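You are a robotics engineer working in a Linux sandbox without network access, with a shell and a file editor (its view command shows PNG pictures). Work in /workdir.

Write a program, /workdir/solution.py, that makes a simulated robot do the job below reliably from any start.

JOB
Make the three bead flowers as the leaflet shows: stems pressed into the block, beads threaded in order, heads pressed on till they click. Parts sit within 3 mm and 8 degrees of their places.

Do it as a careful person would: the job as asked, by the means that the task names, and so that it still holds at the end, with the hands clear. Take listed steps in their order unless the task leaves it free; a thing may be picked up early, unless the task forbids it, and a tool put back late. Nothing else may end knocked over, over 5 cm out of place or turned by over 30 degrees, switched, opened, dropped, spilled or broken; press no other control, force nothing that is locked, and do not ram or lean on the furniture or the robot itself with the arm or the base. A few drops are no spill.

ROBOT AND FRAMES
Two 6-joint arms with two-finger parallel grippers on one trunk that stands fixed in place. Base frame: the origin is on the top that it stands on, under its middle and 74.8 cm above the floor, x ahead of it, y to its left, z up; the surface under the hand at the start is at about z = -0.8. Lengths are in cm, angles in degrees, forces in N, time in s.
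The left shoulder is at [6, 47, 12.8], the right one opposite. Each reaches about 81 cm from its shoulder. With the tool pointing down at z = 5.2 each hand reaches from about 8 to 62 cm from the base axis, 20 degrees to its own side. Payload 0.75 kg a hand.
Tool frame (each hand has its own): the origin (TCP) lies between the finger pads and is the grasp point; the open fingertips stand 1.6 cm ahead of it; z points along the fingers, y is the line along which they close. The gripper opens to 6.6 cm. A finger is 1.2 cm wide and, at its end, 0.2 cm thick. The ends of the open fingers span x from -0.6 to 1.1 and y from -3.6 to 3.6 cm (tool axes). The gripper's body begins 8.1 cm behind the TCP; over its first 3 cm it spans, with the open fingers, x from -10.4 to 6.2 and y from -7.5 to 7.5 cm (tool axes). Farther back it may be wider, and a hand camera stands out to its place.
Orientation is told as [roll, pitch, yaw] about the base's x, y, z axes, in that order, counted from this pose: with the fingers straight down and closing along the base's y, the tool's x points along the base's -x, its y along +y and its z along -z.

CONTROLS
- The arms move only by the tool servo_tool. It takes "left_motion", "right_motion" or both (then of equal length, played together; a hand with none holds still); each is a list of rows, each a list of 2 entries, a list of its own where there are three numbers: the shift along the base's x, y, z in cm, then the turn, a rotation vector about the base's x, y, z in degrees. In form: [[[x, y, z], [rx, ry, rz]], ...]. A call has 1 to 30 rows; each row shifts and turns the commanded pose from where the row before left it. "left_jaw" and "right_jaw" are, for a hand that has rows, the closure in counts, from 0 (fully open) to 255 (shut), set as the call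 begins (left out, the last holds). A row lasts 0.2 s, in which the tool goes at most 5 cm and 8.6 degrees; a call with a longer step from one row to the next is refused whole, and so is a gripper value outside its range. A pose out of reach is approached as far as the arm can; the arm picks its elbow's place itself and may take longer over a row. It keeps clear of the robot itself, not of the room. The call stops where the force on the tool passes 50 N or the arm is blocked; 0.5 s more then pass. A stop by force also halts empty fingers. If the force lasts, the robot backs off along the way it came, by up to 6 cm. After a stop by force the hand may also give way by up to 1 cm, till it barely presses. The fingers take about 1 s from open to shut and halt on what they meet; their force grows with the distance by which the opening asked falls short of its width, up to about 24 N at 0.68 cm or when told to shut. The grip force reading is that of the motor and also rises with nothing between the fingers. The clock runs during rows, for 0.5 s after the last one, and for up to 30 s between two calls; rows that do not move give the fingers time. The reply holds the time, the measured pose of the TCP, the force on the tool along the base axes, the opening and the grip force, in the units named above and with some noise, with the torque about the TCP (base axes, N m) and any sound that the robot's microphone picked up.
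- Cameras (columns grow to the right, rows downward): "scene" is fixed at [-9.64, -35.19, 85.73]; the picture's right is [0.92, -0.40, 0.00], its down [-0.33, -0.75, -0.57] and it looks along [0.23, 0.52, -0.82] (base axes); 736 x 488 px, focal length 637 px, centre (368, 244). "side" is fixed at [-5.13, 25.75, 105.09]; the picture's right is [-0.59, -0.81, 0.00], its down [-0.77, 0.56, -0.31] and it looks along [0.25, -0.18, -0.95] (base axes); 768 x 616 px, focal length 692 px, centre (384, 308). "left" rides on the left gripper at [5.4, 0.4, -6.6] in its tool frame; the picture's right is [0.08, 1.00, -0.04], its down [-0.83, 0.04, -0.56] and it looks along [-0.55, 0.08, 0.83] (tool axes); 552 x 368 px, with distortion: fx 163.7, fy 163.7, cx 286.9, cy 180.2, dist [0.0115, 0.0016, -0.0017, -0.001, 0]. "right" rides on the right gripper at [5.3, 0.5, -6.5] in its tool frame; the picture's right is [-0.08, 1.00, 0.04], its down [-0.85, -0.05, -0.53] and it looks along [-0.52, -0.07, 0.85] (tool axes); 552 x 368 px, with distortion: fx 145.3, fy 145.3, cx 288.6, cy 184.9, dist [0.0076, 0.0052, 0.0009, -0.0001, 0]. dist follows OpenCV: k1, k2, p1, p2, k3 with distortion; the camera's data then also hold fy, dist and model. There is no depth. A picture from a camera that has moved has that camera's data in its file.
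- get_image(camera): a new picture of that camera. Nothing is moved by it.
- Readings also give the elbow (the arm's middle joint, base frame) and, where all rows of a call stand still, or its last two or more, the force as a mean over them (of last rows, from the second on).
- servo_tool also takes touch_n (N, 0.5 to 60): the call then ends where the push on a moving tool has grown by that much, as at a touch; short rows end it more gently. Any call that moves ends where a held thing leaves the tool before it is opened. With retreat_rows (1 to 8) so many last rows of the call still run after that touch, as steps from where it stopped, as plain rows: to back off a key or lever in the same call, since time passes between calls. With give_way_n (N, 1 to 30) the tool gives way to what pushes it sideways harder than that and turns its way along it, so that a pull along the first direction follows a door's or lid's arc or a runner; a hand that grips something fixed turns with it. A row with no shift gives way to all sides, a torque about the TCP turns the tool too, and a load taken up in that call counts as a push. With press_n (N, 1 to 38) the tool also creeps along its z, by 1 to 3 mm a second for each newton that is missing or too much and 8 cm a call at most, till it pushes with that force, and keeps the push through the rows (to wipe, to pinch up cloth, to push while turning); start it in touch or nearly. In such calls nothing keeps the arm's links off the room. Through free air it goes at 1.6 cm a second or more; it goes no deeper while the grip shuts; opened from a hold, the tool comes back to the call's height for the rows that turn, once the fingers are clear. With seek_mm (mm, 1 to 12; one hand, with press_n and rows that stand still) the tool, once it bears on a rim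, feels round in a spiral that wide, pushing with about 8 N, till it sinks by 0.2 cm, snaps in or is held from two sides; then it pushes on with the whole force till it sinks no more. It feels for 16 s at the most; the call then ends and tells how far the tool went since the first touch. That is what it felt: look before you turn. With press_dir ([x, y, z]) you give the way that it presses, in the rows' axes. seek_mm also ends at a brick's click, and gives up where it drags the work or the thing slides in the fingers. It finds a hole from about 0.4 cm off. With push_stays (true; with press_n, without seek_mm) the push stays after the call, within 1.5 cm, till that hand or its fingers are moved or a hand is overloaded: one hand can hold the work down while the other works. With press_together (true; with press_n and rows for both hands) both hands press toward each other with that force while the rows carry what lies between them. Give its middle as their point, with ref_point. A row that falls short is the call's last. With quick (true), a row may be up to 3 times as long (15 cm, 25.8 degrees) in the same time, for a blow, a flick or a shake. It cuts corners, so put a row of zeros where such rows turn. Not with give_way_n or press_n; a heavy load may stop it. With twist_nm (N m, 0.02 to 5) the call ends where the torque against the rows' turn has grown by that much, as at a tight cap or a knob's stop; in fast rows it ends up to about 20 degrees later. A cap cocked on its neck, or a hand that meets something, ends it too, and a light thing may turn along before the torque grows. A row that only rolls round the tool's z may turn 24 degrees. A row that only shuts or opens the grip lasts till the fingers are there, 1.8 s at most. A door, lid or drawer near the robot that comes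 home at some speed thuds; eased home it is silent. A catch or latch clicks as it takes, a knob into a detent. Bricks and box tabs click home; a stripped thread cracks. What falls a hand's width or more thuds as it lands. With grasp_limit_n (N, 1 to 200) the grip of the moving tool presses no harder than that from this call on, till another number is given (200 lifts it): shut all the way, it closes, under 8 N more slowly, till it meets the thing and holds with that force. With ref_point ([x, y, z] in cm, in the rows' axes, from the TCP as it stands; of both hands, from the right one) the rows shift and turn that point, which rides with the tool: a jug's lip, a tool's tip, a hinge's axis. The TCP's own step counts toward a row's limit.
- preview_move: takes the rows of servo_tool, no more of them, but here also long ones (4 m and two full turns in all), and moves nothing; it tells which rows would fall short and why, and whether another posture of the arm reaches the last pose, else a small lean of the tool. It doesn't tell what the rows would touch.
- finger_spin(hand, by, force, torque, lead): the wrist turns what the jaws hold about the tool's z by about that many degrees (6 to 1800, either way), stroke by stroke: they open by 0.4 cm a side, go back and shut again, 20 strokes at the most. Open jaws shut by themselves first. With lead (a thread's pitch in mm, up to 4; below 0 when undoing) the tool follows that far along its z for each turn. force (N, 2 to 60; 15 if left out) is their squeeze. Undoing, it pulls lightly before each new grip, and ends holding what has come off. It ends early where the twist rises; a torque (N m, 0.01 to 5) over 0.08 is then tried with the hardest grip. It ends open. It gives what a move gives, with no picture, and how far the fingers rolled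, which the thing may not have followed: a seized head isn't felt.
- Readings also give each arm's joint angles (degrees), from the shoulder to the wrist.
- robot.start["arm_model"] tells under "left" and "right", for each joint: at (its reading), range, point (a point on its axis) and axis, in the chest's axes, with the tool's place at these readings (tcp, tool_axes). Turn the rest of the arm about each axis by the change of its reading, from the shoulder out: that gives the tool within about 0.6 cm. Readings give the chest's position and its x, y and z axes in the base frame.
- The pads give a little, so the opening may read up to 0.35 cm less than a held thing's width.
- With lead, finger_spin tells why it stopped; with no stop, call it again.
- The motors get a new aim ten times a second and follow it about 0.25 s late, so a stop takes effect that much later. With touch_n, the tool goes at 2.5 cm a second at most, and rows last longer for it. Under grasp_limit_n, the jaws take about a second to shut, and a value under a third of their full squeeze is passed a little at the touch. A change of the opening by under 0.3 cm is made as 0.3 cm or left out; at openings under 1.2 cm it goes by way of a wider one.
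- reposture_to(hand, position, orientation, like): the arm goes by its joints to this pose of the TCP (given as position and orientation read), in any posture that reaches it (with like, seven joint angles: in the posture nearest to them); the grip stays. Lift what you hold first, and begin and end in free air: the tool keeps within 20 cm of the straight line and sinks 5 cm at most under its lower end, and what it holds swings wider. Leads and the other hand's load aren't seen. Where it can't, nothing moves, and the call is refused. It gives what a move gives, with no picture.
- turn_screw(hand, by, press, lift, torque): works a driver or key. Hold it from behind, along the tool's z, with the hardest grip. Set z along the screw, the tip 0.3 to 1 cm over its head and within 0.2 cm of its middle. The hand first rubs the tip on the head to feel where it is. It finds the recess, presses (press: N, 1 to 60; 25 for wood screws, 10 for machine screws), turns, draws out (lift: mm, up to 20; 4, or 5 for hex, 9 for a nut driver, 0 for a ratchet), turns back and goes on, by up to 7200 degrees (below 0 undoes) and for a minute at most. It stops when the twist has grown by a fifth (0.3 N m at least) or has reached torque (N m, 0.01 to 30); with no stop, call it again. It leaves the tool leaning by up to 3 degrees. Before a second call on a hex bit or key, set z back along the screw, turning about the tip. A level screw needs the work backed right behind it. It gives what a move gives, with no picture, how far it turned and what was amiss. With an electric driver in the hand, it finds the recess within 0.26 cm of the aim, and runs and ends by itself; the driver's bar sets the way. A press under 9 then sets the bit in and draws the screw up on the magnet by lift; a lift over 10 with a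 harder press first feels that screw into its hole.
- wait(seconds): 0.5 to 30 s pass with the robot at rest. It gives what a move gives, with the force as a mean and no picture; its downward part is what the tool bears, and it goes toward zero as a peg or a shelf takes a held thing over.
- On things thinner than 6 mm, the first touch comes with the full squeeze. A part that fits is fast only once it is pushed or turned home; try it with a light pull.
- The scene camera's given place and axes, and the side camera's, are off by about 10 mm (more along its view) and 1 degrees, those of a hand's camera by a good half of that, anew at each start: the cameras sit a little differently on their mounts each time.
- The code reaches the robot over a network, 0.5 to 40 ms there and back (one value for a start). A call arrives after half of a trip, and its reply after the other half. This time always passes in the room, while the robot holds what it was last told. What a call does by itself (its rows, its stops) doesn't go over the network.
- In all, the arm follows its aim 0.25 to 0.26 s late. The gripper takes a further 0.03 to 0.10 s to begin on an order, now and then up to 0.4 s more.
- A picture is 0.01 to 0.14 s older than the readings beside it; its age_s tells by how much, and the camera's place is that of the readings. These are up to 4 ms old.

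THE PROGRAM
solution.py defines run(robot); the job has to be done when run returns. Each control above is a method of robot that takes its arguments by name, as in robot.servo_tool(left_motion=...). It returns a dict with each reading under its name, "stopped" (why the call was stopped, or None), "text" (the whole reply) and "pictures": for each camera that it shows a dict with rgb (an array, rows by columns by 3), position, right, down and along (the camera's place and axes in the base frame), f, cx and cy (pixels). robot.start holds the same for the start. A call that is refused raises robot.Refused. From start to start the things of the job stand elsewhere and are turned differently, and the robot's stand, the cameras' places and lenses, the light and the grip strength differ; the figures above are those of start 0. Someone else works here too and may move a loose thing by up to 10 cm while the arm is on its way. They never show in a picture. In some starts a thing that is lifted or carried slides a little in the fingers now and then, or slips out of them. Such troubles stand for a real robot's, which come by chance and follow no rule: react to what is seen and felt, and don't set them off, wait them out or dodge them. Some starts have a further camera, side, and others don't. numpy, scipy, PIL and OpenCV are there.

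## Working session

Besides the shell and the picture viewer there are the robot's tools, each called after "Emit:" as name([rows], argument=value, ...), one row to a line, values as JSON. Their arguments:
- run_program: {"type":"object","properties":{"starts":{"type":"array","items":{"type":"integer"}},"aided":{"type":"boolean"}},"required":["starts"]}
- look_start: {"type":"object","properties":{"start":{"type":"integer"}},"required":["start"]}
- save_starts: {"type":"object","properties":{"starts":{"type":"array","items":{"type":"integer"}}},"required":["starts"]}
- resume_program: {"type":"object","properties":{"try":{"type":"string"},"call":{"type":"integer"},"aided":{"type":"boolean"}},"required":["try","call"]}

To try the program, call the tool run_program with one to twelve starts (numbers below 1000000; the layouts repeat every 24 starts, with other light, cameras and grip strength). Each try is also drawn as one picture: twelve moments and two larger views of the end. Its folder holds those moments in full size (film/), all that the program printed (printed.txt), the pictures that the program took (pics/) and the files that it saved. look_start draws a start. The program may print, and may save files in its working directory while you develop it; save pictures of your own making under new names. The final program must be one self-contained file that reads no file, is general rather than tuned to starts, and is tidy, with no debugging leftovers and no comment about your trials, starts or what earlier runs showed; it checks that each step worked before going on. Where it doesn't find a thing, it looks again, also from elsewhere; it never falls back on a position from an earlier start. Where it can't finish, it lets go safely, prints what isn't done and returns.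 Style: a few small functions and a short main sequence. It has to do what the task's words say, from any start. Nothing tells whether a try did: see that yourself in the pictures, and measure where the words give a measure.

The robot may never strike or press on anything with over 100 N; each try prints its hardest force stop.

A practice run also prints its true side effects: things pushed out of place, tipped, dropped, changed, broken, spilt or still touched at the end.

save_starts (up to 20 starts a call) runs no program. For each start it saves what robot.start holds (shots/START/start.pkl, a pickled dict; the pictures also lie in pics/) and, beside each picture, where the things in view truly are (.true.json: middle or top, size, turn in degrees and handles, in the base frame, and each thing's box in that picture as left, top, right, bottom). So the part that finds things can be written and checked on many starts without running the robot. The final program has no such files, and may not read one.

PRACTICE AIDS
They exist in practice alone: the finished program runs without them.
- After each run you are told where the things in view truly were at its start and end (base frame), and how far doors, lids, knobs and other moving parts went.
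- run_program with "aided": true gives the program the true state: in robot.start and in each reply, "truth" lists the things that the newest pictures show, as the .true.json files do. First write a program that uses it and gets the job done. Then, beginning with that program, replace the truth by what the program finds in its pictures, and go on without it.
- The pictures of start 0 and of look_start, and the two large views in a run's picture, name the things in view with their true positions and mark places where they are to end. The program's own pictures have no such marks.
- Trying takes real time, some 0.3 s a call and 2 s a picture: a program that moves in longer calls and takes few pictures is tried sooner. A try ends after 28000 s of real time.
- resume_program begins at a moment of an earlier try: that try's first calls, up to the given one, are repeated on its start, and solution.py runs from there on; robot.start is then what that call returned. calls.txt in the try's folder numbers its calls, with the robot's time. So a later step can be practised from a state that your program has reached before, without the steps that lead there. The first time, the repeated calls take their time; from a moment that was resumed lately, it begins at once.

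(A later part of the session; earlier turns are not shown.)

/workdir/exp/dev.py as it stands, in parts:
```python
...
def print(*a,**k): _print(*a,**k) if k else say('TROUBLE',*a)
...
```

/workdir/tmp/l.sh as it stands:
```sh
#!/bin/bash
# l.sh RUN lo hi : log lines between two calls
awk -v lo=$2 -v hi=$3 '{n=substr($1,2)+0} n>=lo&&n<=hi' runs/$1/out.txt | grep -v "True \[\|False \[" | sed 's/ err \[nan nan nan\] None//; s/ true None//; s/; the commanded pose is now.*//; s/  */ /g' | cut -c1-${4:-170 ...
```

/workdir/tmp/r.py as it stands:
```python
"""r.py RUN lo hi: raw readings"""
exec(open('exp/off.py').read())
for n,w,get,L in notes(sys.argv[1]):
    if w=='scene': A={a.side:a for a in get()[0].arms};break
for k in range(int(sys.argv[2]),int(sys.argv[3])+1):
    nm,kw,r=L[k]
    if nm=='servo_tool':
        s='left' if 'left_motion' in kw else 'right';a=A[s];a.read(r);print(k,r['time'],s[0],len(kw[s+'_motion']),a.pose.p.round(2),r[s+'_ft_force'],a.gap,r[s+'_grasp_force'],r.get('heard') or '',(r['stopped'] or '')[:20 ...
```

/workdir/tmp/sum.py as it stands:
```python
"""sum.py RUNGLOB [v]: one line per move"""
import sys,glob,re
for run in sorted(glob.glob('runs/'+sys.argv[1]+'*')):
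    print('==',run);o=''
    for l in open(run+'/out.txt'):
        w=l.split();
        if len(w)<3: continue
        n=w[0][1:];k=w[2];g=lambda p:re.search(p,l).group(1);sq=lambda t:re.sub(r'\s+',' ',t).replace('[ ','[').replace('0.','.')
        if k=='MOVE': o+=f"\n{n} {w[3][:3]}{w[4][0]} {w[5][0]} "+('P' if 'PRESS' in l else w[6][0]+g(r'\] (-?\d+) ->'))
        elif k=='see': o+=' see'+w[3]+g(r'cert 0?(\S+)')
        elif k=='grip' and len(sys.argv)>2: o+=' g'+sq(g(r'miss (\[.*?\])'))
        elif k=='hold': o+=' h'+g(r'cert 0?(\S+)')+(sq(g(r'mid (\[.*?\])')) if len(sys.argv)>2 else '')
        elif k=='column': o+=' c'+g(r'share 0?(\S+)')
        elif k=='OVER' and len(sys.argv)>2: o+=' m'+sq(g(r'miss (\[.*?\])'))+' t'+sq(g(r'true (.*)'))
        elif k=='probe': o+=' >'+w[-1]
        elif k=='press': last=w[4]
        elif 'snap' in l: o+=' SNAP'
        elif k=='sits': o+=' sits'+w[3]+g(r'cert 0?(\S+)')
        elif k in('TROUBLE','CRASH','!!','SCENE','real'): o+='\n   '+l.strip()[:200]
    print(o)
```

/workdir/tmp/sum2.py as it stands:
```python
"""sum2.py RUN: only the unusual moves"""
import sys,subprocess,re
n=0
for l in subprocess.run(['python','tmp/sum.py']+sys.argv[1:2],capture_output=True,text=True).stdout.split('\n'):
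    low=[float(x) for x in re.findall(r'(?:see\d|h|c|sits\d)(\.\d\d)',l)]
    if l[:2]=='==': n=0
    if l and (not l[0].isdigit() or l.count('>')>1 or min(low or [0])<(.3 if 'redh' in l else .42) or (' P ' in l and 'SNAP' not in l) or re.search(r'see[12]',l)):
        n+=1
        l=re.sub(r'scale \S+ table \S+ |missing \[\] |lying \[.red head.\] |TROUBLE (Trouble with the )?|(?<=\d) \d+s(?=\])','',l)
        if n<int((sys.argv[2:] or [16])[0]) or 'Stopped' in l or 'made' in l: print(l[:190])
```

Emit:
run_program(starts=[126,127,128,129,130,131,132,133,134,135,136,137])

```text
start 126: the program ran to its end; ended at 1424 s after 1236 calls; force stops 0; side effects: none; picture: runs/034_start126/film.png
truly, at the start (base frame, cm): flower block middle [29.5, 16.5, 1.3], turned 162.0 degrees; round bead middle [56.2, 38.2, 0.7], turned -53.0 degrees; disc bead middle [11.9, 1.0, 0.3], turned 31.0 degrees; round bead middle [27.0, 42.1, 0.7], turned -93.0 degrees; cube bead middle [31.3, -15.0, 0.7], turned 156.0 degrees; round bead middle [35.9, -6.4, 0.7], turned 144.0 degrees; barrel bead middle [11.1, 35.0, 1.0], turned 50.0 degrees; disc bead middle [19.8, 32.8, 0.3], turned -178.0 degrees; round bead middle [19.0, -7.5, 0.7], turned -146.0 degrees; barrel bead middle [26.1, 1.8, 1.0], turned -36.0 degrees; round bead middle [10.5, -4.1, 0.7], turned -2.0 degrees; cube bead middle [42.7, -12.7, 0.7], turned 79.0 degrees; round bead middle [34.2, -10.9, 0.7], turned -171.0 degrees; short stem middle [31.4, 54.6, 5.0], turned 105.0 degrees; forget-me-not head middle [43.7, 27.2, 1.2], turned -10.0 degrees; long stem middle [37.2, 52.6, 7.5], turned -108.0 degrees
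truly, at the end (base frame, cm): flower block middle [29.4, 16.5, 1.3], turned 162.0 degrees; round bead middle [22.3, 18.6, 11.2], turned 174.0 degrees; disc bead middle [29.4, 16.4, 10.7], turned 14.0 degrees; round bead middle [36.5, 14.2, 7.6], turned -124.0 degrees; cube bead middle [29.3, 16.5, 4.1], turned 134.0 degrees; round bead middle [29.4, 16.4, 6.2], turned 140.0 degrees; barrel bead middle [29.4, 16.4, 8.7], turned 103.0 degrees; disc bead middle [36.5, 14.2, 5.8], turned -154.0 degrees; round bead middle [29.4, 16.5, 12.4], turned -120.0 degrees; barrel bead middle [22.3, 18.7, 4.4], turned -35.0 degrees; round bead middle [22.3, 18.7, 6.9], turned 11.0 degrees; cube bead middle [22.4, 18.7, 9.0], turned -57.0 degrees; round bead middle [36.5, 14.2, 4.1], turned -76.0 degrees; short stem middle [36.5, 14.2, 5.5], turned 108.0 degrees; forget-me-not head middle [36.5, 14.2, 10.5], turned 141.0 degrees; long stem middle [29.4, 16.5, 7.9], turned -107.0 degrees

start 127: the program ran to its end; ended at 978 s after 973 calls; force stops 0; side effects: none; picture: runs/034_start127/film.png
truly, at the start (base frame, cm): flower block middle [33.6, 4.7, 0.9], turned -12.0 degrees; round bead middle [40.9, -4.4, 0.4], turned 43.0 degrees; disc bead middle [17.1, 21.4, 0.0], turned 73.0 degrees; round bead middle [35.1, -11.8, 0.4], turned 132.0 degrees; cube bead middle [39.1, 20.7, 0.4], turned -10.0 degrees; round bead middle [21.7, 28.2, 0.4], turned 18.0 degrees; barrel bead middle [29.3, -17.0, 0.7], turned 20.0 degrees; disc bead middle [50.7, 46.1, 0.0], turned 52.0 degrees; round bead middle [30.2, -7.9, 0.4], turned 141.0 degrees; barrel bead middle [18.6, 8.2, 0.7], turned 37.0 degrees; round bead middle [27.1, -4.8, 0.4], turned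 -129.0 degrees; cube bead middle [38.4, -19.6, 0.4], turned -128.0 degrees; round bead middle [26.0, 17.7, 0.4], turned 8.0 degrees; short stem middle [43.3, 34.6, 4.3], turned 89.0 degrees; forget-me-not head middle [53.3, -22.3, 0.8], turned -50.0 degrees; long stem middle [54.5, 34.9, 6.5], turned -88.0 degrees
truly, at the end (base frame, cm): flower block middle [33.8, 4.2, 0.9], turned -13.0 degrees; round bead middle [40.2, 2.7, 9.8], turned 36.0 degrees; disc bead middle [33.8, 4.2, 9.3], turned 114.0 degrees; round bead middle [27.3, 5.7, 6.5], turned 123.0 degrees; cube bead middle [33.9, 4.2, 3.4], turned -59.0 degrees; round bead middle [27.4, 5.6, 3.4], turned 20.0 degrees; barrel bead middle [33.8, 4.2, 7.5], turned 32.0 degrees; disc bead middle [27.3, 5.7, 5.0], turned 58.0 degrees; round bead middle [33.8, 4.2, 10.9], turned 156.0 degrees; barrel bead middle [40.2, 2.8, 3.7], turned 76.0 degrees; round bead middle [40.2, 2.7, 5.9], turned -118.0 degrees; cube bead middle [40.3, 2.7, 7.8], turned -123.0 degrees; round bead middle [33.8, 4.2, 5.3], turned 4.0 degrees; short stem middle [27.3, 5.7, 4.7], turned 49.0 degrees; forget-me-not head middle [27.3, 5.7, 9.2], turned -67.0 degrees; long stem middle [33.8, 4.2, 6.8], turned -130.0 degrees

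start 128: the program ran to its end; ended at 1027 s after 1044 calls; force stops 0; side effects: none; picture: runs/034_start128/film.png
truly, at the start (base frame, cm): flower block middle [27.0, 20.6, 1.4], turned 166.0 degrees; round bead middle [21.5, 11.3, 0.8], turned 34.0 degrees; disc bead middle [34.4, -11.7, 0.3], turned 23.0 degrees; round bead middle [48.7, 38.2, 0.8], turned 70.0 degrees; cube bead middle [50.1, 27.4, 0.8], turned 70.0 degrees; round bead middle [26.1, 6.4, 0.8], turned -100.0 degrees; barrel bead middle [26.9, 11.4, 1.1], turned 0.0 degrees; disc bead middle [37.6, 33.2, 0.3], turned -108.0 degrees; round bead middle [26.7, 29.1, 0.8], turned -39.0 degrees; barrel bead middle [43.7, 11.0, 1.1], turned -122.0 degrees; round bead middle [34.1, -7.1, 0.8], turned 117.0 degrees; cube bead middle [15.2, 8.9, 0.8], turned -6.0 degrees; round bead middle [32.5, -3.2, 0.8], turned -111.0 degrees; short stem middle [49.1, 46.6, 5.2], turned -58.0 degrees; forget-me-not head middle [44.1, 1.7, 1.3], turned -154.0 degrees; long stem middle [55.2, 44.8, 7.7], turned -106.0 degrees
truly, at the end (base frame, cm): flower block middle [26.9, 20.6, 1.4], turned 167.0 degrees; round bead middle [34.2, 18.8, 4.3], turned 144.0 degrees; disc bead middle [34.2, 18.8, 6.0], turned 71.0 degrees; round bead middle [19.6, 22.3, 7.1], turned -40.0 degrees; cube bead middle [26.8, 20.6, 4.2], turned 33.0 degrees; round bead middle [26.9, 20.6, 6.4], turned -75.0 degrees; barrel bead middle [26.9, 20.5, 8.9], turned 81.0 degrees; disc bead middle [26.9, 20.6, 11.0], turned -124.0 degrees; round bead middle [26.9, 20.5, 12.7], turned -154.0 degrees; barrel bead middle [19.5, 22.3, 4.5], turned -163.0 degrees; round bead middle [34.2, 18.8, 7.8], turned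 140.0 degrees; cube bead middle [19.6, 22.3, 9.3], turned 33.0 degrees; round bead middle [19.6, 22.4, 11.5], turned -85.0 degrees; short stem middle [34.2, 18.8, 5.7], turned -120.0 degrees; forget-me-not head middle [34.2, 18.8, 10.8], turned -133.0 degrees; long stem middle [26.9, 20.6, 8.1], turned -166.0 degrees

start 129: the program ran to its end; ended at 940 s after 978 calls; force stops 0; side effects: none; picture: runs/034_start129/film.png
truly, at the start (base frame, cm): flower block middle [18.7, 21.6, 1.0], turned -106.0 degrees; round bead middle [34.7, 20.9, 0.4], turned 147.0 degrees; disc bead middle [31.1, 11.9, -0.1], turned 31.0 degrees; round bead middle [48.4, 53.9, 0.4], turned -104.0 degrees; cube bead middle [8.2, 10.7, 0.3], turned -99.0 degrees; round bead middle [31.3, 6.3, 0.4], turned 1.0 degrees; barrel bead middle [43.9, 37.5, 0.6], turned 174.0 degrees; disc bead middle [25.9, 40.5, -0.1], turned -17.0 degrees; round bead middle [42.6, 17.2, 0.4], turned -24.0 degrees; barrel bead middle [49.6, 12.5, 0.6], turned -150.0 degrees; round bead middle [54.3, 52.0, 0.4], turned -59.0 degrees; cube bead middle [36.5, 1.2, 0.3], turned 167.0 degrees; round bead middle [29.7, -5.7, 0.4], turned 85.0 degrees; short stem middle [21.7, 55.5, 4.8], turned 94.0 degrees; forget-me-not head middle [28.3, 47.6, 0.8], turned -152.0 degrees; long stem middle [33.8, 60.7, 7.3], turned -66.0 degrees
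truly, at the end (base frame, cm): flower block middle [18.6, 21.6, 1.0], turned -106.0 degrees; round bead middle [20.7, 28.9, 3.8], turned 133.0 degrees; disc bead middle [20.8, 28.9, 5.6], turned 14.0 degrees; round bead middle [20.8, 28.9, 7.4], turned -138.0 degrees; cube bead middle [16.5, 14.5, 8.8], turned -157.0 degrees; round bead middle [16.5, 14.4, 11.0], turned -13.0 degrees; disc bead middle [18.6, 21.7, 10.6], turned -124.0 degrees; round bead middle [18.6, 21.6, 12.3], turned 9.0 degrees; barrel bead middle [16.5, 14.4, 4.1], turned -179.0 degrees; round bead middle [16.5, 14.4, 6.6], turned 174.0 degrees; cube bead middle [18.7, 21.6, 3.8], turned 126.0 degrees; round bead middle [18.6, 21.7, 6.0], turned 93.0 degrees; forget-me-not head middle [20.7, 28.9, 10.4], turned 160.0 degrees; long stem middle [18.6, 21.6, 7.7], turned -81.0 degrees; tulip head middle [18.6, 21.6, 16.3], turned -61.0 degrees; medium stem middle [16.5, 14.4, 7.1], turned 154.0 degrees

start 130: the program ran to its end; ended at 936 s after 957 calls; force stops 0; side effects: none; picture: runs/034_start130/film.png
truly, at the start (base frame, cm): flower block middle [32.9, 19.2, 1.1], turned -106.0 degrees; round bead middle [44.8, 15.5, 0.5], turned -51.0 degrees; disc bead middle [25.1, -12.9, 0.1], turned 160.0 degrees; round bead middle [18.4, 33.0, 0.5], turned 78.0 degrees; cube bead middle [41.9, -12.0, 0.5], turned 25.0 degrees; round bead middle [14.0, 8.8, 0.5], turned 103.0 degrees; barrel bead middle [8.8, -7.5, 0.8], turned 163.0 degrees; disc bead middle [44.2, 31.0, 0.1], turned 87.0 degrees; round bead middle [44.6, 8.4, 0.5], turned -163.0 degrees; barrel bead middle [36.7, -0.6, 0.8], turned -104.0 degrees; round bead middle [19.0, 22.7, 0.5], turned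 -178.0 degrees; cube bead middle [36.9, 54.0, 0.5], turned -177.0 degrees; round bead middle [26.8, 0.2, 0.5], turned 89.0 degrees; short stem middle [36.0, 45.7, 4.5], turned 4.0 degrees; forget-me-not head middle [33.1, 35.1, 0.9], turned -102.0 degrees; long stem middle [41.4, 44.1, 6.7], turned -105.0 degrees
truly, at the end (base frame, cm): flower block middle [32.8, 19.1, 1.1], turned -107.0 degrees; round bead middle [34.7, 25.6, 3.6], turned -67.0 degrees; disc bead middle [34.7, 25.6, 5.2], turned -147.0 degrees; round bead middle [30.9, 12.6, 6.2], turned 110.0 degrees; cube bead middle [32.8, 19.1, 3.6], turned 37.0 degrees; round bead middle [32.8, 19.2, 5.6], turned 111.0 degrees; barrel bead middle [32.8, 19.1, 7.8], turned -168.0 degrees; disc bead middle [32.8, 19.1, 9.7], turned 116.0 degrees; round bead middle [32.8, 19.1, 11.3], turned -157.0 degrees; barrel bead middle [30.9, 12.6, 3.9], turned -91.0 degrees; round bead middle [34.8, 25.6, 6.8], turned -173.0 degrees; cube bead middle [30.8, 12.6, 8.1], turned -162.0 degrees; round bead middle [30.9, 12.6, 10.1], turned 58.0 degrees; short stem middle [34.8, 25.6, 4.9], turned 10.0 degrees; forget-me-not head middle [34.8, 25.6, 9.5], turned -128.0 degrees; long stem middle [32.8, 19.1, 7.1], turned -144.0 degrees

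start 131: the program ran to its end; ended at 966 s after 967 calls; force stops 0; side effects: none; picture: runs/034_start131/film.png
truly, at the start (base frame, cm): flower block middle [29.1, 20.8, 1.1], turned -83.0 degrees; round bead middle [32.0, 3.1, 0.5], turned -142.0 degrees; disc bead middle [24.9, -11.6, 0.0], turned -150.0 degrees; round bead middle [25.8, 37.7, 0.5], turned -47.0 degrees; cube bead middle [53.3, -0.5, 0.5], turned 36.0 degrees; round bead middle [14.9, 13.5, 0.5], turned -40.0 degrees; barrel bead middle [15.8, -12.5, 0.8], turned 4.0 degrees; disc bead middle [32.5, 57.6, 0.0], turned -5.0 degrees; round bead middle [14.6, 23.6, 0.5], turned 22.0 degrees; barrel bead middle [38.5, 39.1, 0.8], turned -107.0 degrees; round bead middle [40.7, 28.0, 0.5], turned -132.0 degrees; cube bead middle [37.0, 19.2, 0.5], turned -30.0 degrees; round bead middle [26.2, -0.3, 0.5], turned 158.0 degrees; short stem middle [36.2, 48.0, 4.7], turned 31.0 degrees; forget-me-not head middle [20.8, 3.0, 0.9], turned 141.0 degrees; long stem middle [47.6, 52.9, 7.1], turned -66.0 degrees
truly, at the end (base frame, cm): flower block middle [29.2, 20.5, 1.1], turned -83.0 degrees; round bead middle [29.2, 20.5, 5.8], turned -113.0 degrees; disc bead middle [29.2, 20.5, 10.2], turned -122.0 degrees; round bead middle [28.3, 27.6, 7.1], turned -48.0 degrees; cube bead middle [30.0, 13.4, 8.5], turned 77.0 degrees; round bead middle [28.3, 27.6, 3.8], turned -8.0 degrees; barrel bead middle [29.3, 20.4, 8.2], turned 16.0 degrees; disc bead middle [28.3, 27.6, 5.5], turned -41.0 degrees; round bead middle [29.2, 20.4, 11.9], turned 50.0 degrees; barrel bead middle [30.1, 13.4, 4.0], turned -116.0 degrees; round bead middle [30.0, 13.3, 6.4], turned -177.0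 degrees; cube bead middle [29.2, 20.5, 3.7], turned -26.0 degrees; round bead middle [30.1, 13.4, 10.6], turned 138.0 degrees; short stem middle [28.3, 27.6, 5.1], turned -9.0 degrees; forget-me-not head middle [28.3, 27.6, 10.0], turned 148.0 degrees; tulip head middle [29.2, 20.5, 15.6], turned -37.0 degrees

start 132: the program ran to its end; ended at 997 s after 1022 calls; force stops 0; side effects: none; picture: runs/034_start132/film.png
truly, at the start (base frame, cm): flower block middle [29.4, 23.2, 0.8], turned -97.0 degrees; round bead middle [32.6, 3.7, 0.2], turned 27.0 degrees; disc bead middle [38.0, 1.7, -0.3], turned 87.0 degrees; round bead middle [15.8, 0.5, 0.2], turned 30.0 degrees; cube bead middle [15.4, 10.4, 0.2], turned 0.0 degrees; round bead middle [24.9, 39.1, 0.2], turned 148.0 degrees; barrel bead middle [42.8, 21.9, 0.5], turned 86.0 degrees; disc bead middle [37.2, 37.3, -0.3], turned -170.0 degrees; round bead middle [45.1, 4.5, 0.2], turned 119.0 degrees; barrel bead middle [40.1, 19.2, 0.5], turned 46.0 degrees; round bead middle [31.4, 40.8, 0.2], turned 109.0 degrees; cube bead middle [28.3, 56.0, 0.2], turned -60.0 degrees; round bead middle [15.9, 24.5, 0.2], turned -17.0 degrees; short stem middle [41.7, 53.8, 4.5], turned 163.0 degrees; forget-me-not head middle [49.4, -7.1, 0.6], turned -40.0 degrees; long stem middle [53.4, 58.2, 7.0], turned -69.0 degrees
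truly, at the end (base frame, cm): flower block middle [29.4, 23.2, 0.8], turned -97.0 degrees; round bead middle [29.4, 23.2, 5.7], turned 3.0 degrees; disc bead middle [29.3, 23.2, 10.2], turned 96.0 degrees; round bead middle [28.4, 15.8, 6.4], turned 55.0 degrees; cube bead middle [28.5, 15.8, 8.5], turned 36.0 degrees; round bead middle [30.3, 30.7, 3.6], turned 97.0 degrees; barrel bead middle [29.3, 23.2, 8.2], turned 39.0 degrees; disc bead middle [30.3, 30.6, 5.3], turned 91.0 degrees; round bead middle [29.4, 23.2, 12.0], turned 117.0 degrees; barrel bead middle [28.5, 15.8, 3.9], turned 1.0 degrees; round bead middle [30.3, 30.6, 7.1], turned 116.0 degrees; cube bead middle [29.4, 23.2, 3.6], turned -137.0 degrees; round bead middle [28.5, 15.9, 10.7], turned 61.0 degrees; forget-me-not head middle [30.3, 30.6, 10.1], turned -9.0 degrees; long stem middle [29.4, 23.2, 7.4], turned -124.0 degrees; tulip head middle [29.4, 23.2, 15.8], turned -10.0 degrees

start 133: the program ran to its end; ended at 870 s after 902 calls; force stops 0; side effects: none; picture: runs/034_start133/film.png
truly, at the start (base frame, cm): flower block middle [21.4, 24.1, 0.6], turned 174.0 degrees; round bead middle [19.2, 42.9, 0.1], turned -39.0 degrees; disc bead middle [42.5, 15.6, -0.4], turned -68.0 degrees; round bead middle [36.9, 34.9, 0.1], turned 109.0 degrees; cube bead middle [14.8, -0.8, 0.0], turned 121.0 degrees; round bead middle [21.2, 9.1, 0.1], turned 67.0 degrees; barrel bead middle [28.5, 9.5, 0.3], turned -89.0 degrees; disc bead middle [19.2, 35.5, -0.4], turned 165.0 degrees; round bead middle [20.7, 5.2, 0.1], turned 19.0 degrees; barrel bead middle [22.9, 52.6, 0.3], turned 165.0 degrees; round bead middle [24.2, 40.6, 0.1], turned 57.0 degrees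; cube bead middle [23.0, -6.0, 0.0], turned 49.0 degrees; round bead middle [35.5, 5.6, 0.1], turned -65.0 degrees; short stem middle [40.0, 49.2, 4.1], turned -99.0 degrees; forget-me-not head middle [27.7, 32.2, 0.5], turned -92.0 degrees; long stem middle [45.4, 50.9, 6.4], turned -72.0 degrees
truly, at the end (base frame, cm): flower block middle [21.3, 24.1, 0.6], turned 175.0 degrees; round bead middle [14.4, 24.7, 9.8], turned -155.0 degrees; disc bead middle [28.1, 23.6, 4.8], turned 31.0 degrees; round bead middle [28.2, 23.5, 6.4], turned 122.0 degrees; cube bead middle [14.5, 24.7, 7.8], turned 105.0 degrees; round bead middle [28.2, 23.6, 3.2], turned 111.0 degrees; barrel bead middle [21.3, 24.1, 7.5], turned -71.0 degrees; disc bead middle [21.3, 24.2, 9.4], turned 99.0 degrees; round bead middle [21.2, 24.1, 11.0], turned 40.0 degrees; barrel bead middle [14.4, 24.7, 3.5], turned 107.0 degrees; round bead middle [14.5, 24.7, 5.8], turned 54.0 degrees; cube bead middle [21.4, 24.1, 3.2], turned 54.0 degrees; round bead middle [21.3, 24.1, 5.2], turned -64.0 degrees; short stem middle [28.2, 23.5, 4.5], turned -141.0 degrees; forget-me-not head middle [28.2, 23.5, 9.2], turned 151.0 degrees; long stem middle [21.3, 24.1, 6.8], turned -132.0 degrees

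start 134: the program ran to its end; ended at 984 s after 969 calls; force stops 0; side effects: none; picture: runs/034_start134/film.png
truly, at the start (base frame, cm): flower block middle [32.9, 12.5, 1.1], turned -93.0 degrees; round bead middle [53.4, 56.2, 0.6], turned 54.0 degrees; disc bead middle [21.2, 13.5, 0.1], turned -142.0 degrees; round bead middle [9.9, -7.2, 0.6], turned -121.0 degrees; cube bead middle [42.3, 4.3, 0.5], turned 42.0 degrees; round bead middle [18.6, 50.2, 0.6], turned 73.0 degrees; barrel bead middle [21.1, 25.3, 0.8], turned 52.0 degrees; disc bead middle [40.3, 16.8, 0.1], turned 24.0 degrees; round bead middle [13.1, -13.0, 0.6], turned 66.0 degrees; barrel bead middle [52.6, -17.4, 0.8], turned 37.0 degrees; round bead middle [50.4, 40.8, 0.6], turned -47.0 degrees; cube bead middle [23.2, 1.5, 0.5], turned -28.0 degrees; round bead middle [43.1, -13.9, 0.6], turned -140.0 degrees; short stem middle [29.4, 40.8, 4.6], turned -111.0 degrees; forget-me-not head middle [41.5, 9.8, 1.0], turned 7.0 degrees; long stem middle [41.0, 40.3, 6.8], turned -92.0 degrees
truly, at the end (base frame, cm): flower block middle [32.9, 12.2, 1.1], turned -93.0 degrees; round bead middle [32.6, 5.4, 10.3], turned -46.0 degrees; disc bead middle [33.0, 12.2, 9.8], turned -128.0 degrees; round bead middle [33.2, 19.0, 6.9], turned -121.0 degrees; cube bead middle [32.8, 12.2, 3.7], turned 33.0 degrees; round bead middle [32.9, 12.2, 5.7], turned 66.0 degrees; barrel bead middle [32.9, 12.2, 8.0], turned 56.0 degrees; disc bead middle [33.2, 19.1, 5.3], turned -43.0 degrees; round bead middle [32.9, 12.2, 11.4], turned 108.0 degrees; barrel bead middle [32.5, 5.3, 4.0], turned 88.0 degrees; round bead middle [32.6, 5.3, 6.3], turned -36.0 degrees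; cube bead middle [32.6, 5.4, 8.3], turned 29.0 degrees; round bead middle [33.2, 19.1, 3.7], turned -150.0 degrees; forget-me-not head middle [33.2, 19.1, 9.7], turned -17.0 degrees; long stem middle [32.9, 12.2, 7.2], turned -131.0 degrees; tulip head middle [32.9, 12.2, 15.0], turned -63.0 degrees

start 135: the program ran to its end; ended at 942 s after 949 calls; force stops 0; side effects: none; picture: runs/034_start135/film.png
truly, at the start (base frame, cm): flower block middle [27.4, 7.5, 0.8], turned -114.0 degrees; round bead middle [34.7, -5.7, 0.3], turned -65.0 degrees; disc bead middle [25.2, 27.4, -0.2], turned -105.0 degrees; round bead middle [19.8, -14.2, 0.3], turned 25.0 degrees; cube bead middle [35.1, 24.0, 0.2], turned 4.0 degrees; round bead middle [41.6, -0.7, 0.3], turned 29.0 degrees; barrel bead middle [14.9, 29.0, 0.5], turned 90.0 degrees; disc bead middle [41.3, 13.3, -0.2], turned 76.0 degrees; round bead middle [43.8, 20.2, 0.3], turned -93.0 degrees; barrel bead middle [29.9, 40.9, 0.5], turned -24.0 degrees; round bead middle [17.2, 18.5, 0.3], turned -104.0 degrees; cube bead middle [36.0, 55.5, 0.2], turned 29.0 degrees; round bead middle [36.3, 4.3, 0.3], turned -37.0 degrees; short stem middle [44.4, 46.8, 4.4], turned 31.0 degrees; forget-me-not head middle [35.4, 31.5, 0.7], turned -50.0 degrees; long stem middle [55.1, 40.6, 6.8], turned -120.0 degrees
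truly, at the end (base frame, cm): flower block middle [27.1, 7.7, 0.8], turned -115.0 degrees; round bead middle [27.1, 7.7, 5.5], turned -69.0 degrees; disc bead middle [27.1, 7.6, 9.9], turned -128.0 degrees; round bead middle [24.1, 1.3, 6.2], turned 2.0 degrees; cube bead middle [24.0, 1.2, 8.2], turned 1.0 degrees; round bead middle [24.0, 1.2, 10.3], turned 38.0 degrees; barrel bead middle [27.1, 7.7, 7.9], turned 116.0 degrees; disc bead middle [30.1, 14.1, 5.2], turned 29.0 degrees; round bead middle [27.1, 7.7, 11.5], turned -90.0 degrees; barrel bead middle [24.1, 1.2, 3.8], turned -88.0 degrees; round bead middle [30.1, 14.1, 6.8], turned -98.0 degrees; cube bead middle [27.1, 7.7, 3.5], turned 9.0 degrees; round bead middle [30.2, 14.2, 3.5], turned -34.0 degrees; short stem middle [30.2, 14.1, 4.8], turned -10.0 degrees; forget-me-not head middle [30.2, 14.1, 9.7], turned -106.0 degrees; long stem middle [27.1, 7.7, 7.2], turned -161.0 degrees

start 136: the program ran to its end; ended at 986 s after 1017 calls; force stops 0; side effects: none; picture: runs/034_start136/film.png
truly, at the start (base frame, cm): flower block middle [32.7, 27.2, 0.8], turned -93.0 degrees; round bead middle [29.2, 4.9, 0.2], turned 74.0 degrees; disc bead middle [41.8, 23.1, -0.2], turned -103.0 degrees; round bead middle [12.4, 23.9, 0.2], turned 12.0 degrees; cube bead middle [20.2, -0.1, 0.2], turned 63.0 degrees; round bead middle [39.7, 8.8, 0.2], turned -139.0 degrees; barrel bead middle [23.3, 11.5, 0.5], turned 86.0 degrees; disc bead middle [36.9, 47.2, -0.2], turned 46.0 degrees; round bead middle [44.4, 18.7, 0.2], turned 71.0 degrees; barrel bead middle [23.9, 17.6, 0.5], turned 109.0 degrees; round bead middle [42.2, 37.1, 0.2], turned -90.0 degrees;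 cube bead middle [30.6, -3.6, 0.2], turned 99.0 degrees; round bead middle [22.3, 22.3, 0.2], turned 151.0 degrees; short stem middle [22.1, 59.8, 4.6], turned 115.0 degrees; forget-me-not head middle [24.2, 51.1, 0.7], turned 11.0 degrees; long stem middle [34.4, 56.8, 7.1], turned -103.0 degrees
truly, at the end (base frame, cm): flower block middle [32.8, 27.0, 0.8], turned -93.0 degrees; round bead middle [32.4, 19.4, 10.9], turned 97.0 degrees; disc bead middle [32.8, 27.0, 10.4], turned -127.0 degrees; round bead middle [32.4, 19.5, 6.5], turned 30.0 degrees; cube bead middle [32.4, 19.5, 8.7], turned 36.0 degrees; round bead middle [33.3, 34.5, 3.7], turned -29.0 degrees; barrel bead middle [32.9, 26.9, 8.4], turned 106.0 degrees; disc bead middle [33.3, 34.4, 5.5], turned -83.0 degrees; round bead middle [32.9, 27.0, 12.2], turned 67.0 degrees; barrel bead middle [32.4, 19.5, 4.0], turned 115.0 degrees; round bead middle [33.3, 34.5, 7.2], turned -130.0 degrees; cube bead middle [32.8, 26.9, 3.6], turned 145.0 degrees; round bead middle [32.8, 27.0, 5.8], turned 155.0 degrees; short stem middle [33.3, 34.5, 5.1], turned 50.0 degrees; forget-me-not head middle [33.3, 34.5, 10.2], turned -117.0 degrees; long stem middle [32.8, 27.0, 7.6], turned -153.0 degrees

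start 137: the program ran to its end; ended at 1171 s after 1119 calls; force stops 0; side effects: none; picture: runs/034_start137/film.png
truly, at the start (base frame, cm): flower block middle [34.3, 22.7, 1.1], turned 89.0 degrees; round bead middle [23.6, 30.9, 0.6], turned 108.0 degrees; disc bead middle [31.3, -6.3, 0.1], turned 61.0 degrees; round bead middle [26.7, 20.7, 0.6], turned -96.0 degrees; cube bead middle [43.2, 2.3, 0.5], turned -94.0 degrees; round bead middle [38.9, 2.0, 0.6], turned 124.0 degrees; barrel bead middle [27.6, 3.7, 0.8], turned 132.0 degrees; disc bead middle [41.6, 45.7, 0.1], turned -83.0 degrees; round bead middle [15.2, -4.1, 0.6], turned 177.0 degrees; barrel bead middle [19.9, 33.2, 0.8], turned -157.0 degrees; round bead middle [26.0, 43.7, 0.6], turned 56.0 degrees; cube bead middle [19.5, 17.3, 0.5], turned 2.0 degrees; round bead middle [27.3, 49.4, 0.6], turned 138.0 degrees; short stem middle [38.5, 55.8, 4.8], turned -123.0 degrees; forget-me-not head middle [31.3, 64.4, 1.0], turned 85.0 degrees; long stem middle [44.9, 56.1, 7.2], turned -86.0 degrees
truly, at the end (base frame, cm): flower block middle [34.3, 22.7, 1.1], turned 89.0 degrees; round bead middle [34.2, 22.7, 6.0], turned -170.0 degrees; disc bead middle [34.3, 22.7, 10.4], turned 78.0 degrees; round bead middle [34.3, 30.0, 6.6], turned -153.0 degrees; cube bead middle [34.3, 22.8, 3.8], turned -133.0 degrees; round bead middle [34.3, 30.0, 10.8], turned 111.0 degrees; barrel bead middle [34.2, 22.7, 8.4], turned 173.0 degrees; disc bead middle [34.3, 15.5, 5.6], turned -153.0 degrees; round bead middle [34.3, 22.7, 12.1], turned -140.0 degrees; barrel bead middle [34.4, 30.0, 4.2], turned -158.0 degrees; round bead middle [34.3, 15.5, 7.3], turned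 29.0 degrees; cube bead middle [34.4, 29.9, 8.7], turned 50.0 degrees; round bead middle [34.3, 15.4, 3.9], turned 22.0 degrees; short stem middle [34.2, 15.4, 5.2], turned -162.0 degrees; forget-me-not head middle [34.2, 15.4, 10.2], turned 96.0 degrees; long stem middle [34.3, 22.7, 7.6], turned -148.0 degrees
```

```bash
cd /workdir && export OMP_NUM_THREADS=1 OPENBLAS_NUM_THREADS=1; cp -r src tmp/src_034; python tmp/sum2.py 034 14; for d in runs/034_*; do echo -n "$d $(grep -c 'heard: snap' $d/out.txt) $(grep -c 'thud' $d/out.txt); "; done; ls runs/034_start126 runs/034_start126/film
```

```text
== runs/034_start126
   [52] SCENE [0, 0, 0]
   [825]    !! ['stopped: stopped in row 6 (left hand): the held thing left the tool; the commanded pose is now the measured one', 'stopped in row 6 (left hand): the held thing left the tool
   [825] blue head: stopped in row 6 (left hand): the held thing left the tool; the commanded pose is now the measured one
   [875] SCENE lying ['blue head', 'red head'] [4, 6, 5]
   [883] blue head: out of the left arm's reach
   [933] SCENE lying ['blue head', 'red head'] [4, 6, 5]
   [941] blue head: out of the left arm's reach
   [989] SCENE lying ['blue head', 'red head'] [4, 6, 5]
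   [1101]    !! ['stopped: stopped in row 6 (left hand): the held thing left the tool; the commanded pose is now the measured one', 'stopped in row 6 (left hand): the held thing left the too
   [1101] red head: stopped in row 6 (left hand): the held thing left the tool; the commanded pose is now the measured one
   [1151] SCENE [5, 6, 6]
   [1234] The three flowers are made.
== runs/034_start127
   [52] SCENE [0, 0, 0]
112 oras l m10 see3.80 h.93 c.97 >-0.06/7 h.96 c.97 >-1.24/0
245 greb l m0 see3.04
   [252] green bead: the green bead is no longer where it was
   [302] SCENE [1, 1, 1]
   [971] The three flowers are made.
   [973] real time 1186.44 cpu 75.45
== runs/034_start128
   [52] SCENE [0, 0, 0]
52 yels l m0 see3.81 h.92 c.90 >-0.29/9 h.91 c.84 >-1.85/0
125 oras l m0 see3.86 h.93 c.78 >-0.17/8 h.96 c.78 >-1.89/0
259 greb l m0 see3.05
   [267] green bead: the green bead is no longer where it was
   [318] SCENE [1, 1, 1]
781 orab l m0 see3.80 h.74 c.75 >-0.13/6 h.70 c.74 >-1.80/0 sits3.91
   [1042] The three flowers are made.
   [1044] real time 1269.69 cpu 81.06
== runs/034_start129
   [52] SCENE [0, 0, 0]
52 yels l m0 see3.78 h.94 c.78 >-0.15/9 h.95 c.79 >-1.85/1
127 oras l m0 see3.84 h.95 c.78 >-0.28/12 h.95 c.72 >-1.96/0
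   [976] The three flowers are made.
   [978] real time 1210.19 cpu 67.46
== runs/034_start130
   [52] SCENE [0, 0, 0]
166 gres l m0 see3.87 h.94 c.96 >-0.12/8 h.95 c.96 >-1.81/-0
283 orab l m20 see3.72 h.83 c.80 >-0.03/5 h.81 c.87 >-1.94/-0 sits3.87
759 whib l m10 see3.71 h.85 c.74 >-0.69/7 h.73 c.77 >-1.98/-0 sits3.87
   [955] The three flowers are made.
   [957] real time 1222.85 cpu 69.27
== runs/034_start131
   [52] SCENE [0, 0, 0]
   [448] purple bead: no way to get at the purple bead
   [496] SCENE [4, 1, 3]
   [965] The three flowers are made.
   [967] real time 1206.86 cpu 88.50
== runs/034_start132
   [52] SCENE [0, 0, 0]
112 oras l m0 see3.86 h.95 c.74 >-0.20/5 h.95 c.77 >-1.85/1
   [521] green bead: the fingers have no good hold of the green bead
   [574] SCENE [4, 1, 4]
   [695]    !! ['heard: thud'] sits3.86
   [1020] The three flowers are made.
   [1022] real time 1259.74 cpu 81.33
== runs/034_start133
   [52] SCENE [0, 0, 0]
52 yels l m0 see3.78 h.95 c.89 >-0.20/9 h.95 c.88 >-1.87/1
   [900] The three flowers are made.
   [902] real time 1087.75 cpu 64.81
== runs/034_start134
   [52] SCENE [0, 0, 0]
241 greb l m0 see3.05
   [249] green bead: the green bead is no longer where it was
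   [300] SCENE [1, 1, 1]
   [967] The three flowers are made.
   [969] real time 1189.17 cpu 69.05
== runs/034_start135
   [52] SCENE [0, 0, 0]
   [947] The three flowers are made.
   [949] real time 1208.39 cpu 64.49
== runs/034_start136
   [52] SCENE [0, 0, 0]
224 greb l m0 see3.31
   [237] green bead: the fingers have no good hold of the green bead
   [287] SCENE [1, 1, 1]
   [1015] The three flowers are made.
   [1017] real time 1291.35 cpu 72.42
== runs/034_start137
   [52] SCENE [0, 0, 0]
   [365] teal bead: the fingers have no good hold of the teal bead
   [417] SCENE [4, 1, 1]
   [817] blue head: something is in the hand's way
   [869] SCENE [4, 6, 5]
   [1003] red head: out of the left arm's reach
   [1055] SCENE [5, 6, 6]
   [1117] The three flowers are made.
   [1119] real time 1395.53 cpu 119.30
runs/034_start126 6 0; runs/034_start127 6 0; runs/034_start128 6 0; runs/034_start129 6 0; runs/034_start130 6 0; runs/034_start131 6 0; runs/034_start132 6 1; runs/034_start133 6 0; runs/034_start134 6 0; runs/034_start135 6 0; runs/034_start136 6 0; runs/034_start137 6 0; runs/034_start126:
calls.txt
film
film.png
log.pkl
notes.pkl
out.txt
pics
printed.txt
solution.py

runs/034_start126/film:
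00_0s.png
01_39s.png
02_111s.png
03_155s.png
04_240s.png
05_334s.png
06_509s.png
07_698s.png
08_860s.png
09_1030s.png
10_1271s.png
11_1424s.png
```

```bash
cd /workdir && export OMP_NUM_THREADS=1 OPENBLAS_NUM_THREADS=1; python -c "
import cv2
print(cv2.imread('runs/034_start126/film.png').shape,cv2.imread('runs/034_start126/film/11_1424s.png').shape)"; grep -h -o "leant[^']*\|touch[^']*" runs/034_*/out.txt | sort | uniq -c; grep -h '!!' runs/034_*/out.txt | cut -d'!' -f3 | cut -c1-100 | sort | uniq -c; sh tmp/l.sh 034_start137 350 366;sh tmp/l.sh 034_start137 800 885; python tmp/r.py 034_start137 808 819;  sh tmp/l.sh 034_start137 990 1070; sh tmp/l.sh 034_start132 505 522; sh tmp/l.sh 034_start132 665 700
```

```text
(1000, 1280, 3) (400, 640, 3)
     72  ['heard: snap']
      1  ['heard: thud']
      2  ['stopped: stopped in row 6 (left hand): the held thing left the tool; the commanded pose is now th
[351 357s] sits 3 moved [ 0.04 0.06 -0.05] lean 0.48 cert 0.89
[351 357s] MOVE teal bead left mount 1.91 [19.59 33.21 1.76] 0 -> [34.05 30.03 9.56] 0
[359 364s] see 3 moved [ 0.03 0.01 -0.03] lean 0.10 cert 0.57
[365 370s] grip miss [ 0.06 -0.01 -0.08] gap 0.00 2.04 push 1.30
[365 370s] TROUBLE Trouble with the teal bead: the fingers have no good hold of the teal bead
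[800 779s] in [ 0.07 0.03 -0.11] push 2.00 gap 2.23
[808 786s] sits 3 moved [-0.01 0.01 -0.19] lean 0.10 cert 0.96
[808 786s] MOVE blue head left mount 6.62 [30.98 64.2 1.88] -20 -> [34.14 15.16 11.16] -20
[815 793s] see 3 moved [-0.04 0.06 -0.07] lean 0.16 cert 0.91
[815 793s] other 0.03 107.03 0.91
[817 799s] TROUBLE Trouble with the blue head: something is in the hand's way
[869 859s] block 0.74
[869 859s] blue head [30.55 64.64 -0.89] 0.08 0.88 0.46
[869 859s] SCENE scale 1.04 table -0.73 missing [] lying ['red head'] [4, 6, 5]
[869 859s] MOVE blue head left mount 8.17 [30.32 64.12 1.81] -20 -> [33.69 15.05 11.16] -20
[877 876s] see 3 moved [-0.01 -0.01 -0.03] lean 0.09 cert 0.90
[883 885s] grip miss [ 0.15 -0.01 -0.02] gap 4.45 4.46 push 4.50
809 789.6 l 12 [31.62 63.58  7.56] [3.0, -6.1, 3.2] 6.38 0.0  
810 790.5 l 2 [34.79 62.93  6.64] [-4.2, -2.2, -0.2] 6.42 0.1  
812 791.9 l 2 [29.94 60.62  6.61] [3.7, 2.7, -1.1] 6.42 0.1  
814 793.2 l 2 [30.82 63.52  6.47] [-8.0, -10.1, 1.9] 6.33 0.0  
816 797.8 l 2 [31.59 63.58  3.45] [1.1, -8.3, 6.3] 6.33 0.1  
817 798.6 l 1 [31.43 63.75  3.24] [1.6, -10.9, 8.1] 6.3 0.1  
818 799.7 l 3 [31.36 63.7   3.23] [0.0, -11.5, 9.4] 6.45 0.1  
819 801.2 l 5 [31.05 63.77  9.12] [0.4, -1.3, -2.8] 6.6 0.2  
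[990 1014s] put [-0.06 0.04 0.25] push 17.40 gap 3.40
[992 1017s] MOVE red head left shift 10.05 [12.37 19.69 1.87] 30 -> [12.64 18.68 2.74] -47
[999 1024s] see 3 moved [0.89 0.4 0.21] lean 78.63 cert 0.72
[999 1024s] other 78.96 112.10 0.73
[1003 1029s] TROUBLE Trouble with the red head: out of the left arm's reach
[1055 1092s] block 0.77
[1055 1092s] red head [14.5 17.14 0.6 ] 78.82 0.84 0.78
[1055 1092s] SCENE scale 1.04 table -0.73 missing [] lying ['red head'] [5, 6, 6]
[1055 1092s] MOVE red head left shift 13.63 [13.11 20.51 1.9 ] -20 -> [ 8.29 14.5 3.09] 59
[1064 1113s] see 3 moved [-0.01 0.02 0.12] lean 80.08 cert 0.83
[1070 1120s] grip miss [-0.03 -0.03 -0.06] gap 3.40 3.44 push 4.10
[508 481s] sits 3 moved [0.04 0.01 0.08] lean 0.42 cert 0.74
[508 481s] MOVE green bead left mount 1.66 [16.21 23.92 1.02] 0 -> [28.94 15.35 12.77] 0
[515 486s] see 3 moved [ 0.04 -0.07 -0.07] lean 0.11 cert 0.63
[515 486s] other 0.08 -131.18 0.63
[521 493s] grip miss [-0.06 -0.01 -0.13] gap 0.00 2.56 push 0.90
[521 493s] TROUBLE Trouble with the green bead: the fingers have no good hold of the green bead
[668 647s] see 3 moved [-0.01 0.05 -0.02] lean 0.12 cert 0.87
[668 647s] other 0.09 -104.66 0.88
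[674 653s] grip miss [-0.1 0.18 -0.25] gap 2.31 2.56 push 5.30
[682 660s] hold 3 mid [-0.01 -0.03 0.03] turn [-0.7 0.7 -0. ] cert 0.73
[682 660s] column [ 0.05 -0.08 0.02] lean [0.6 0.3] share 0.80 [0.9 0. 0.8 0.7]
[688 665s] OVER (0, 0) col [-0. -0.03] miss [ 0.04 -0.04 0.3 ]
[693 669s] probe -0.05/1 -0.34/0 -0.76/1 -0.88/3 -0.88/11
[694 670s] in [-0.1 -0.11 0. ] push -3.50 gap 2.24
[695 671s] !! ['heard: thud']
```

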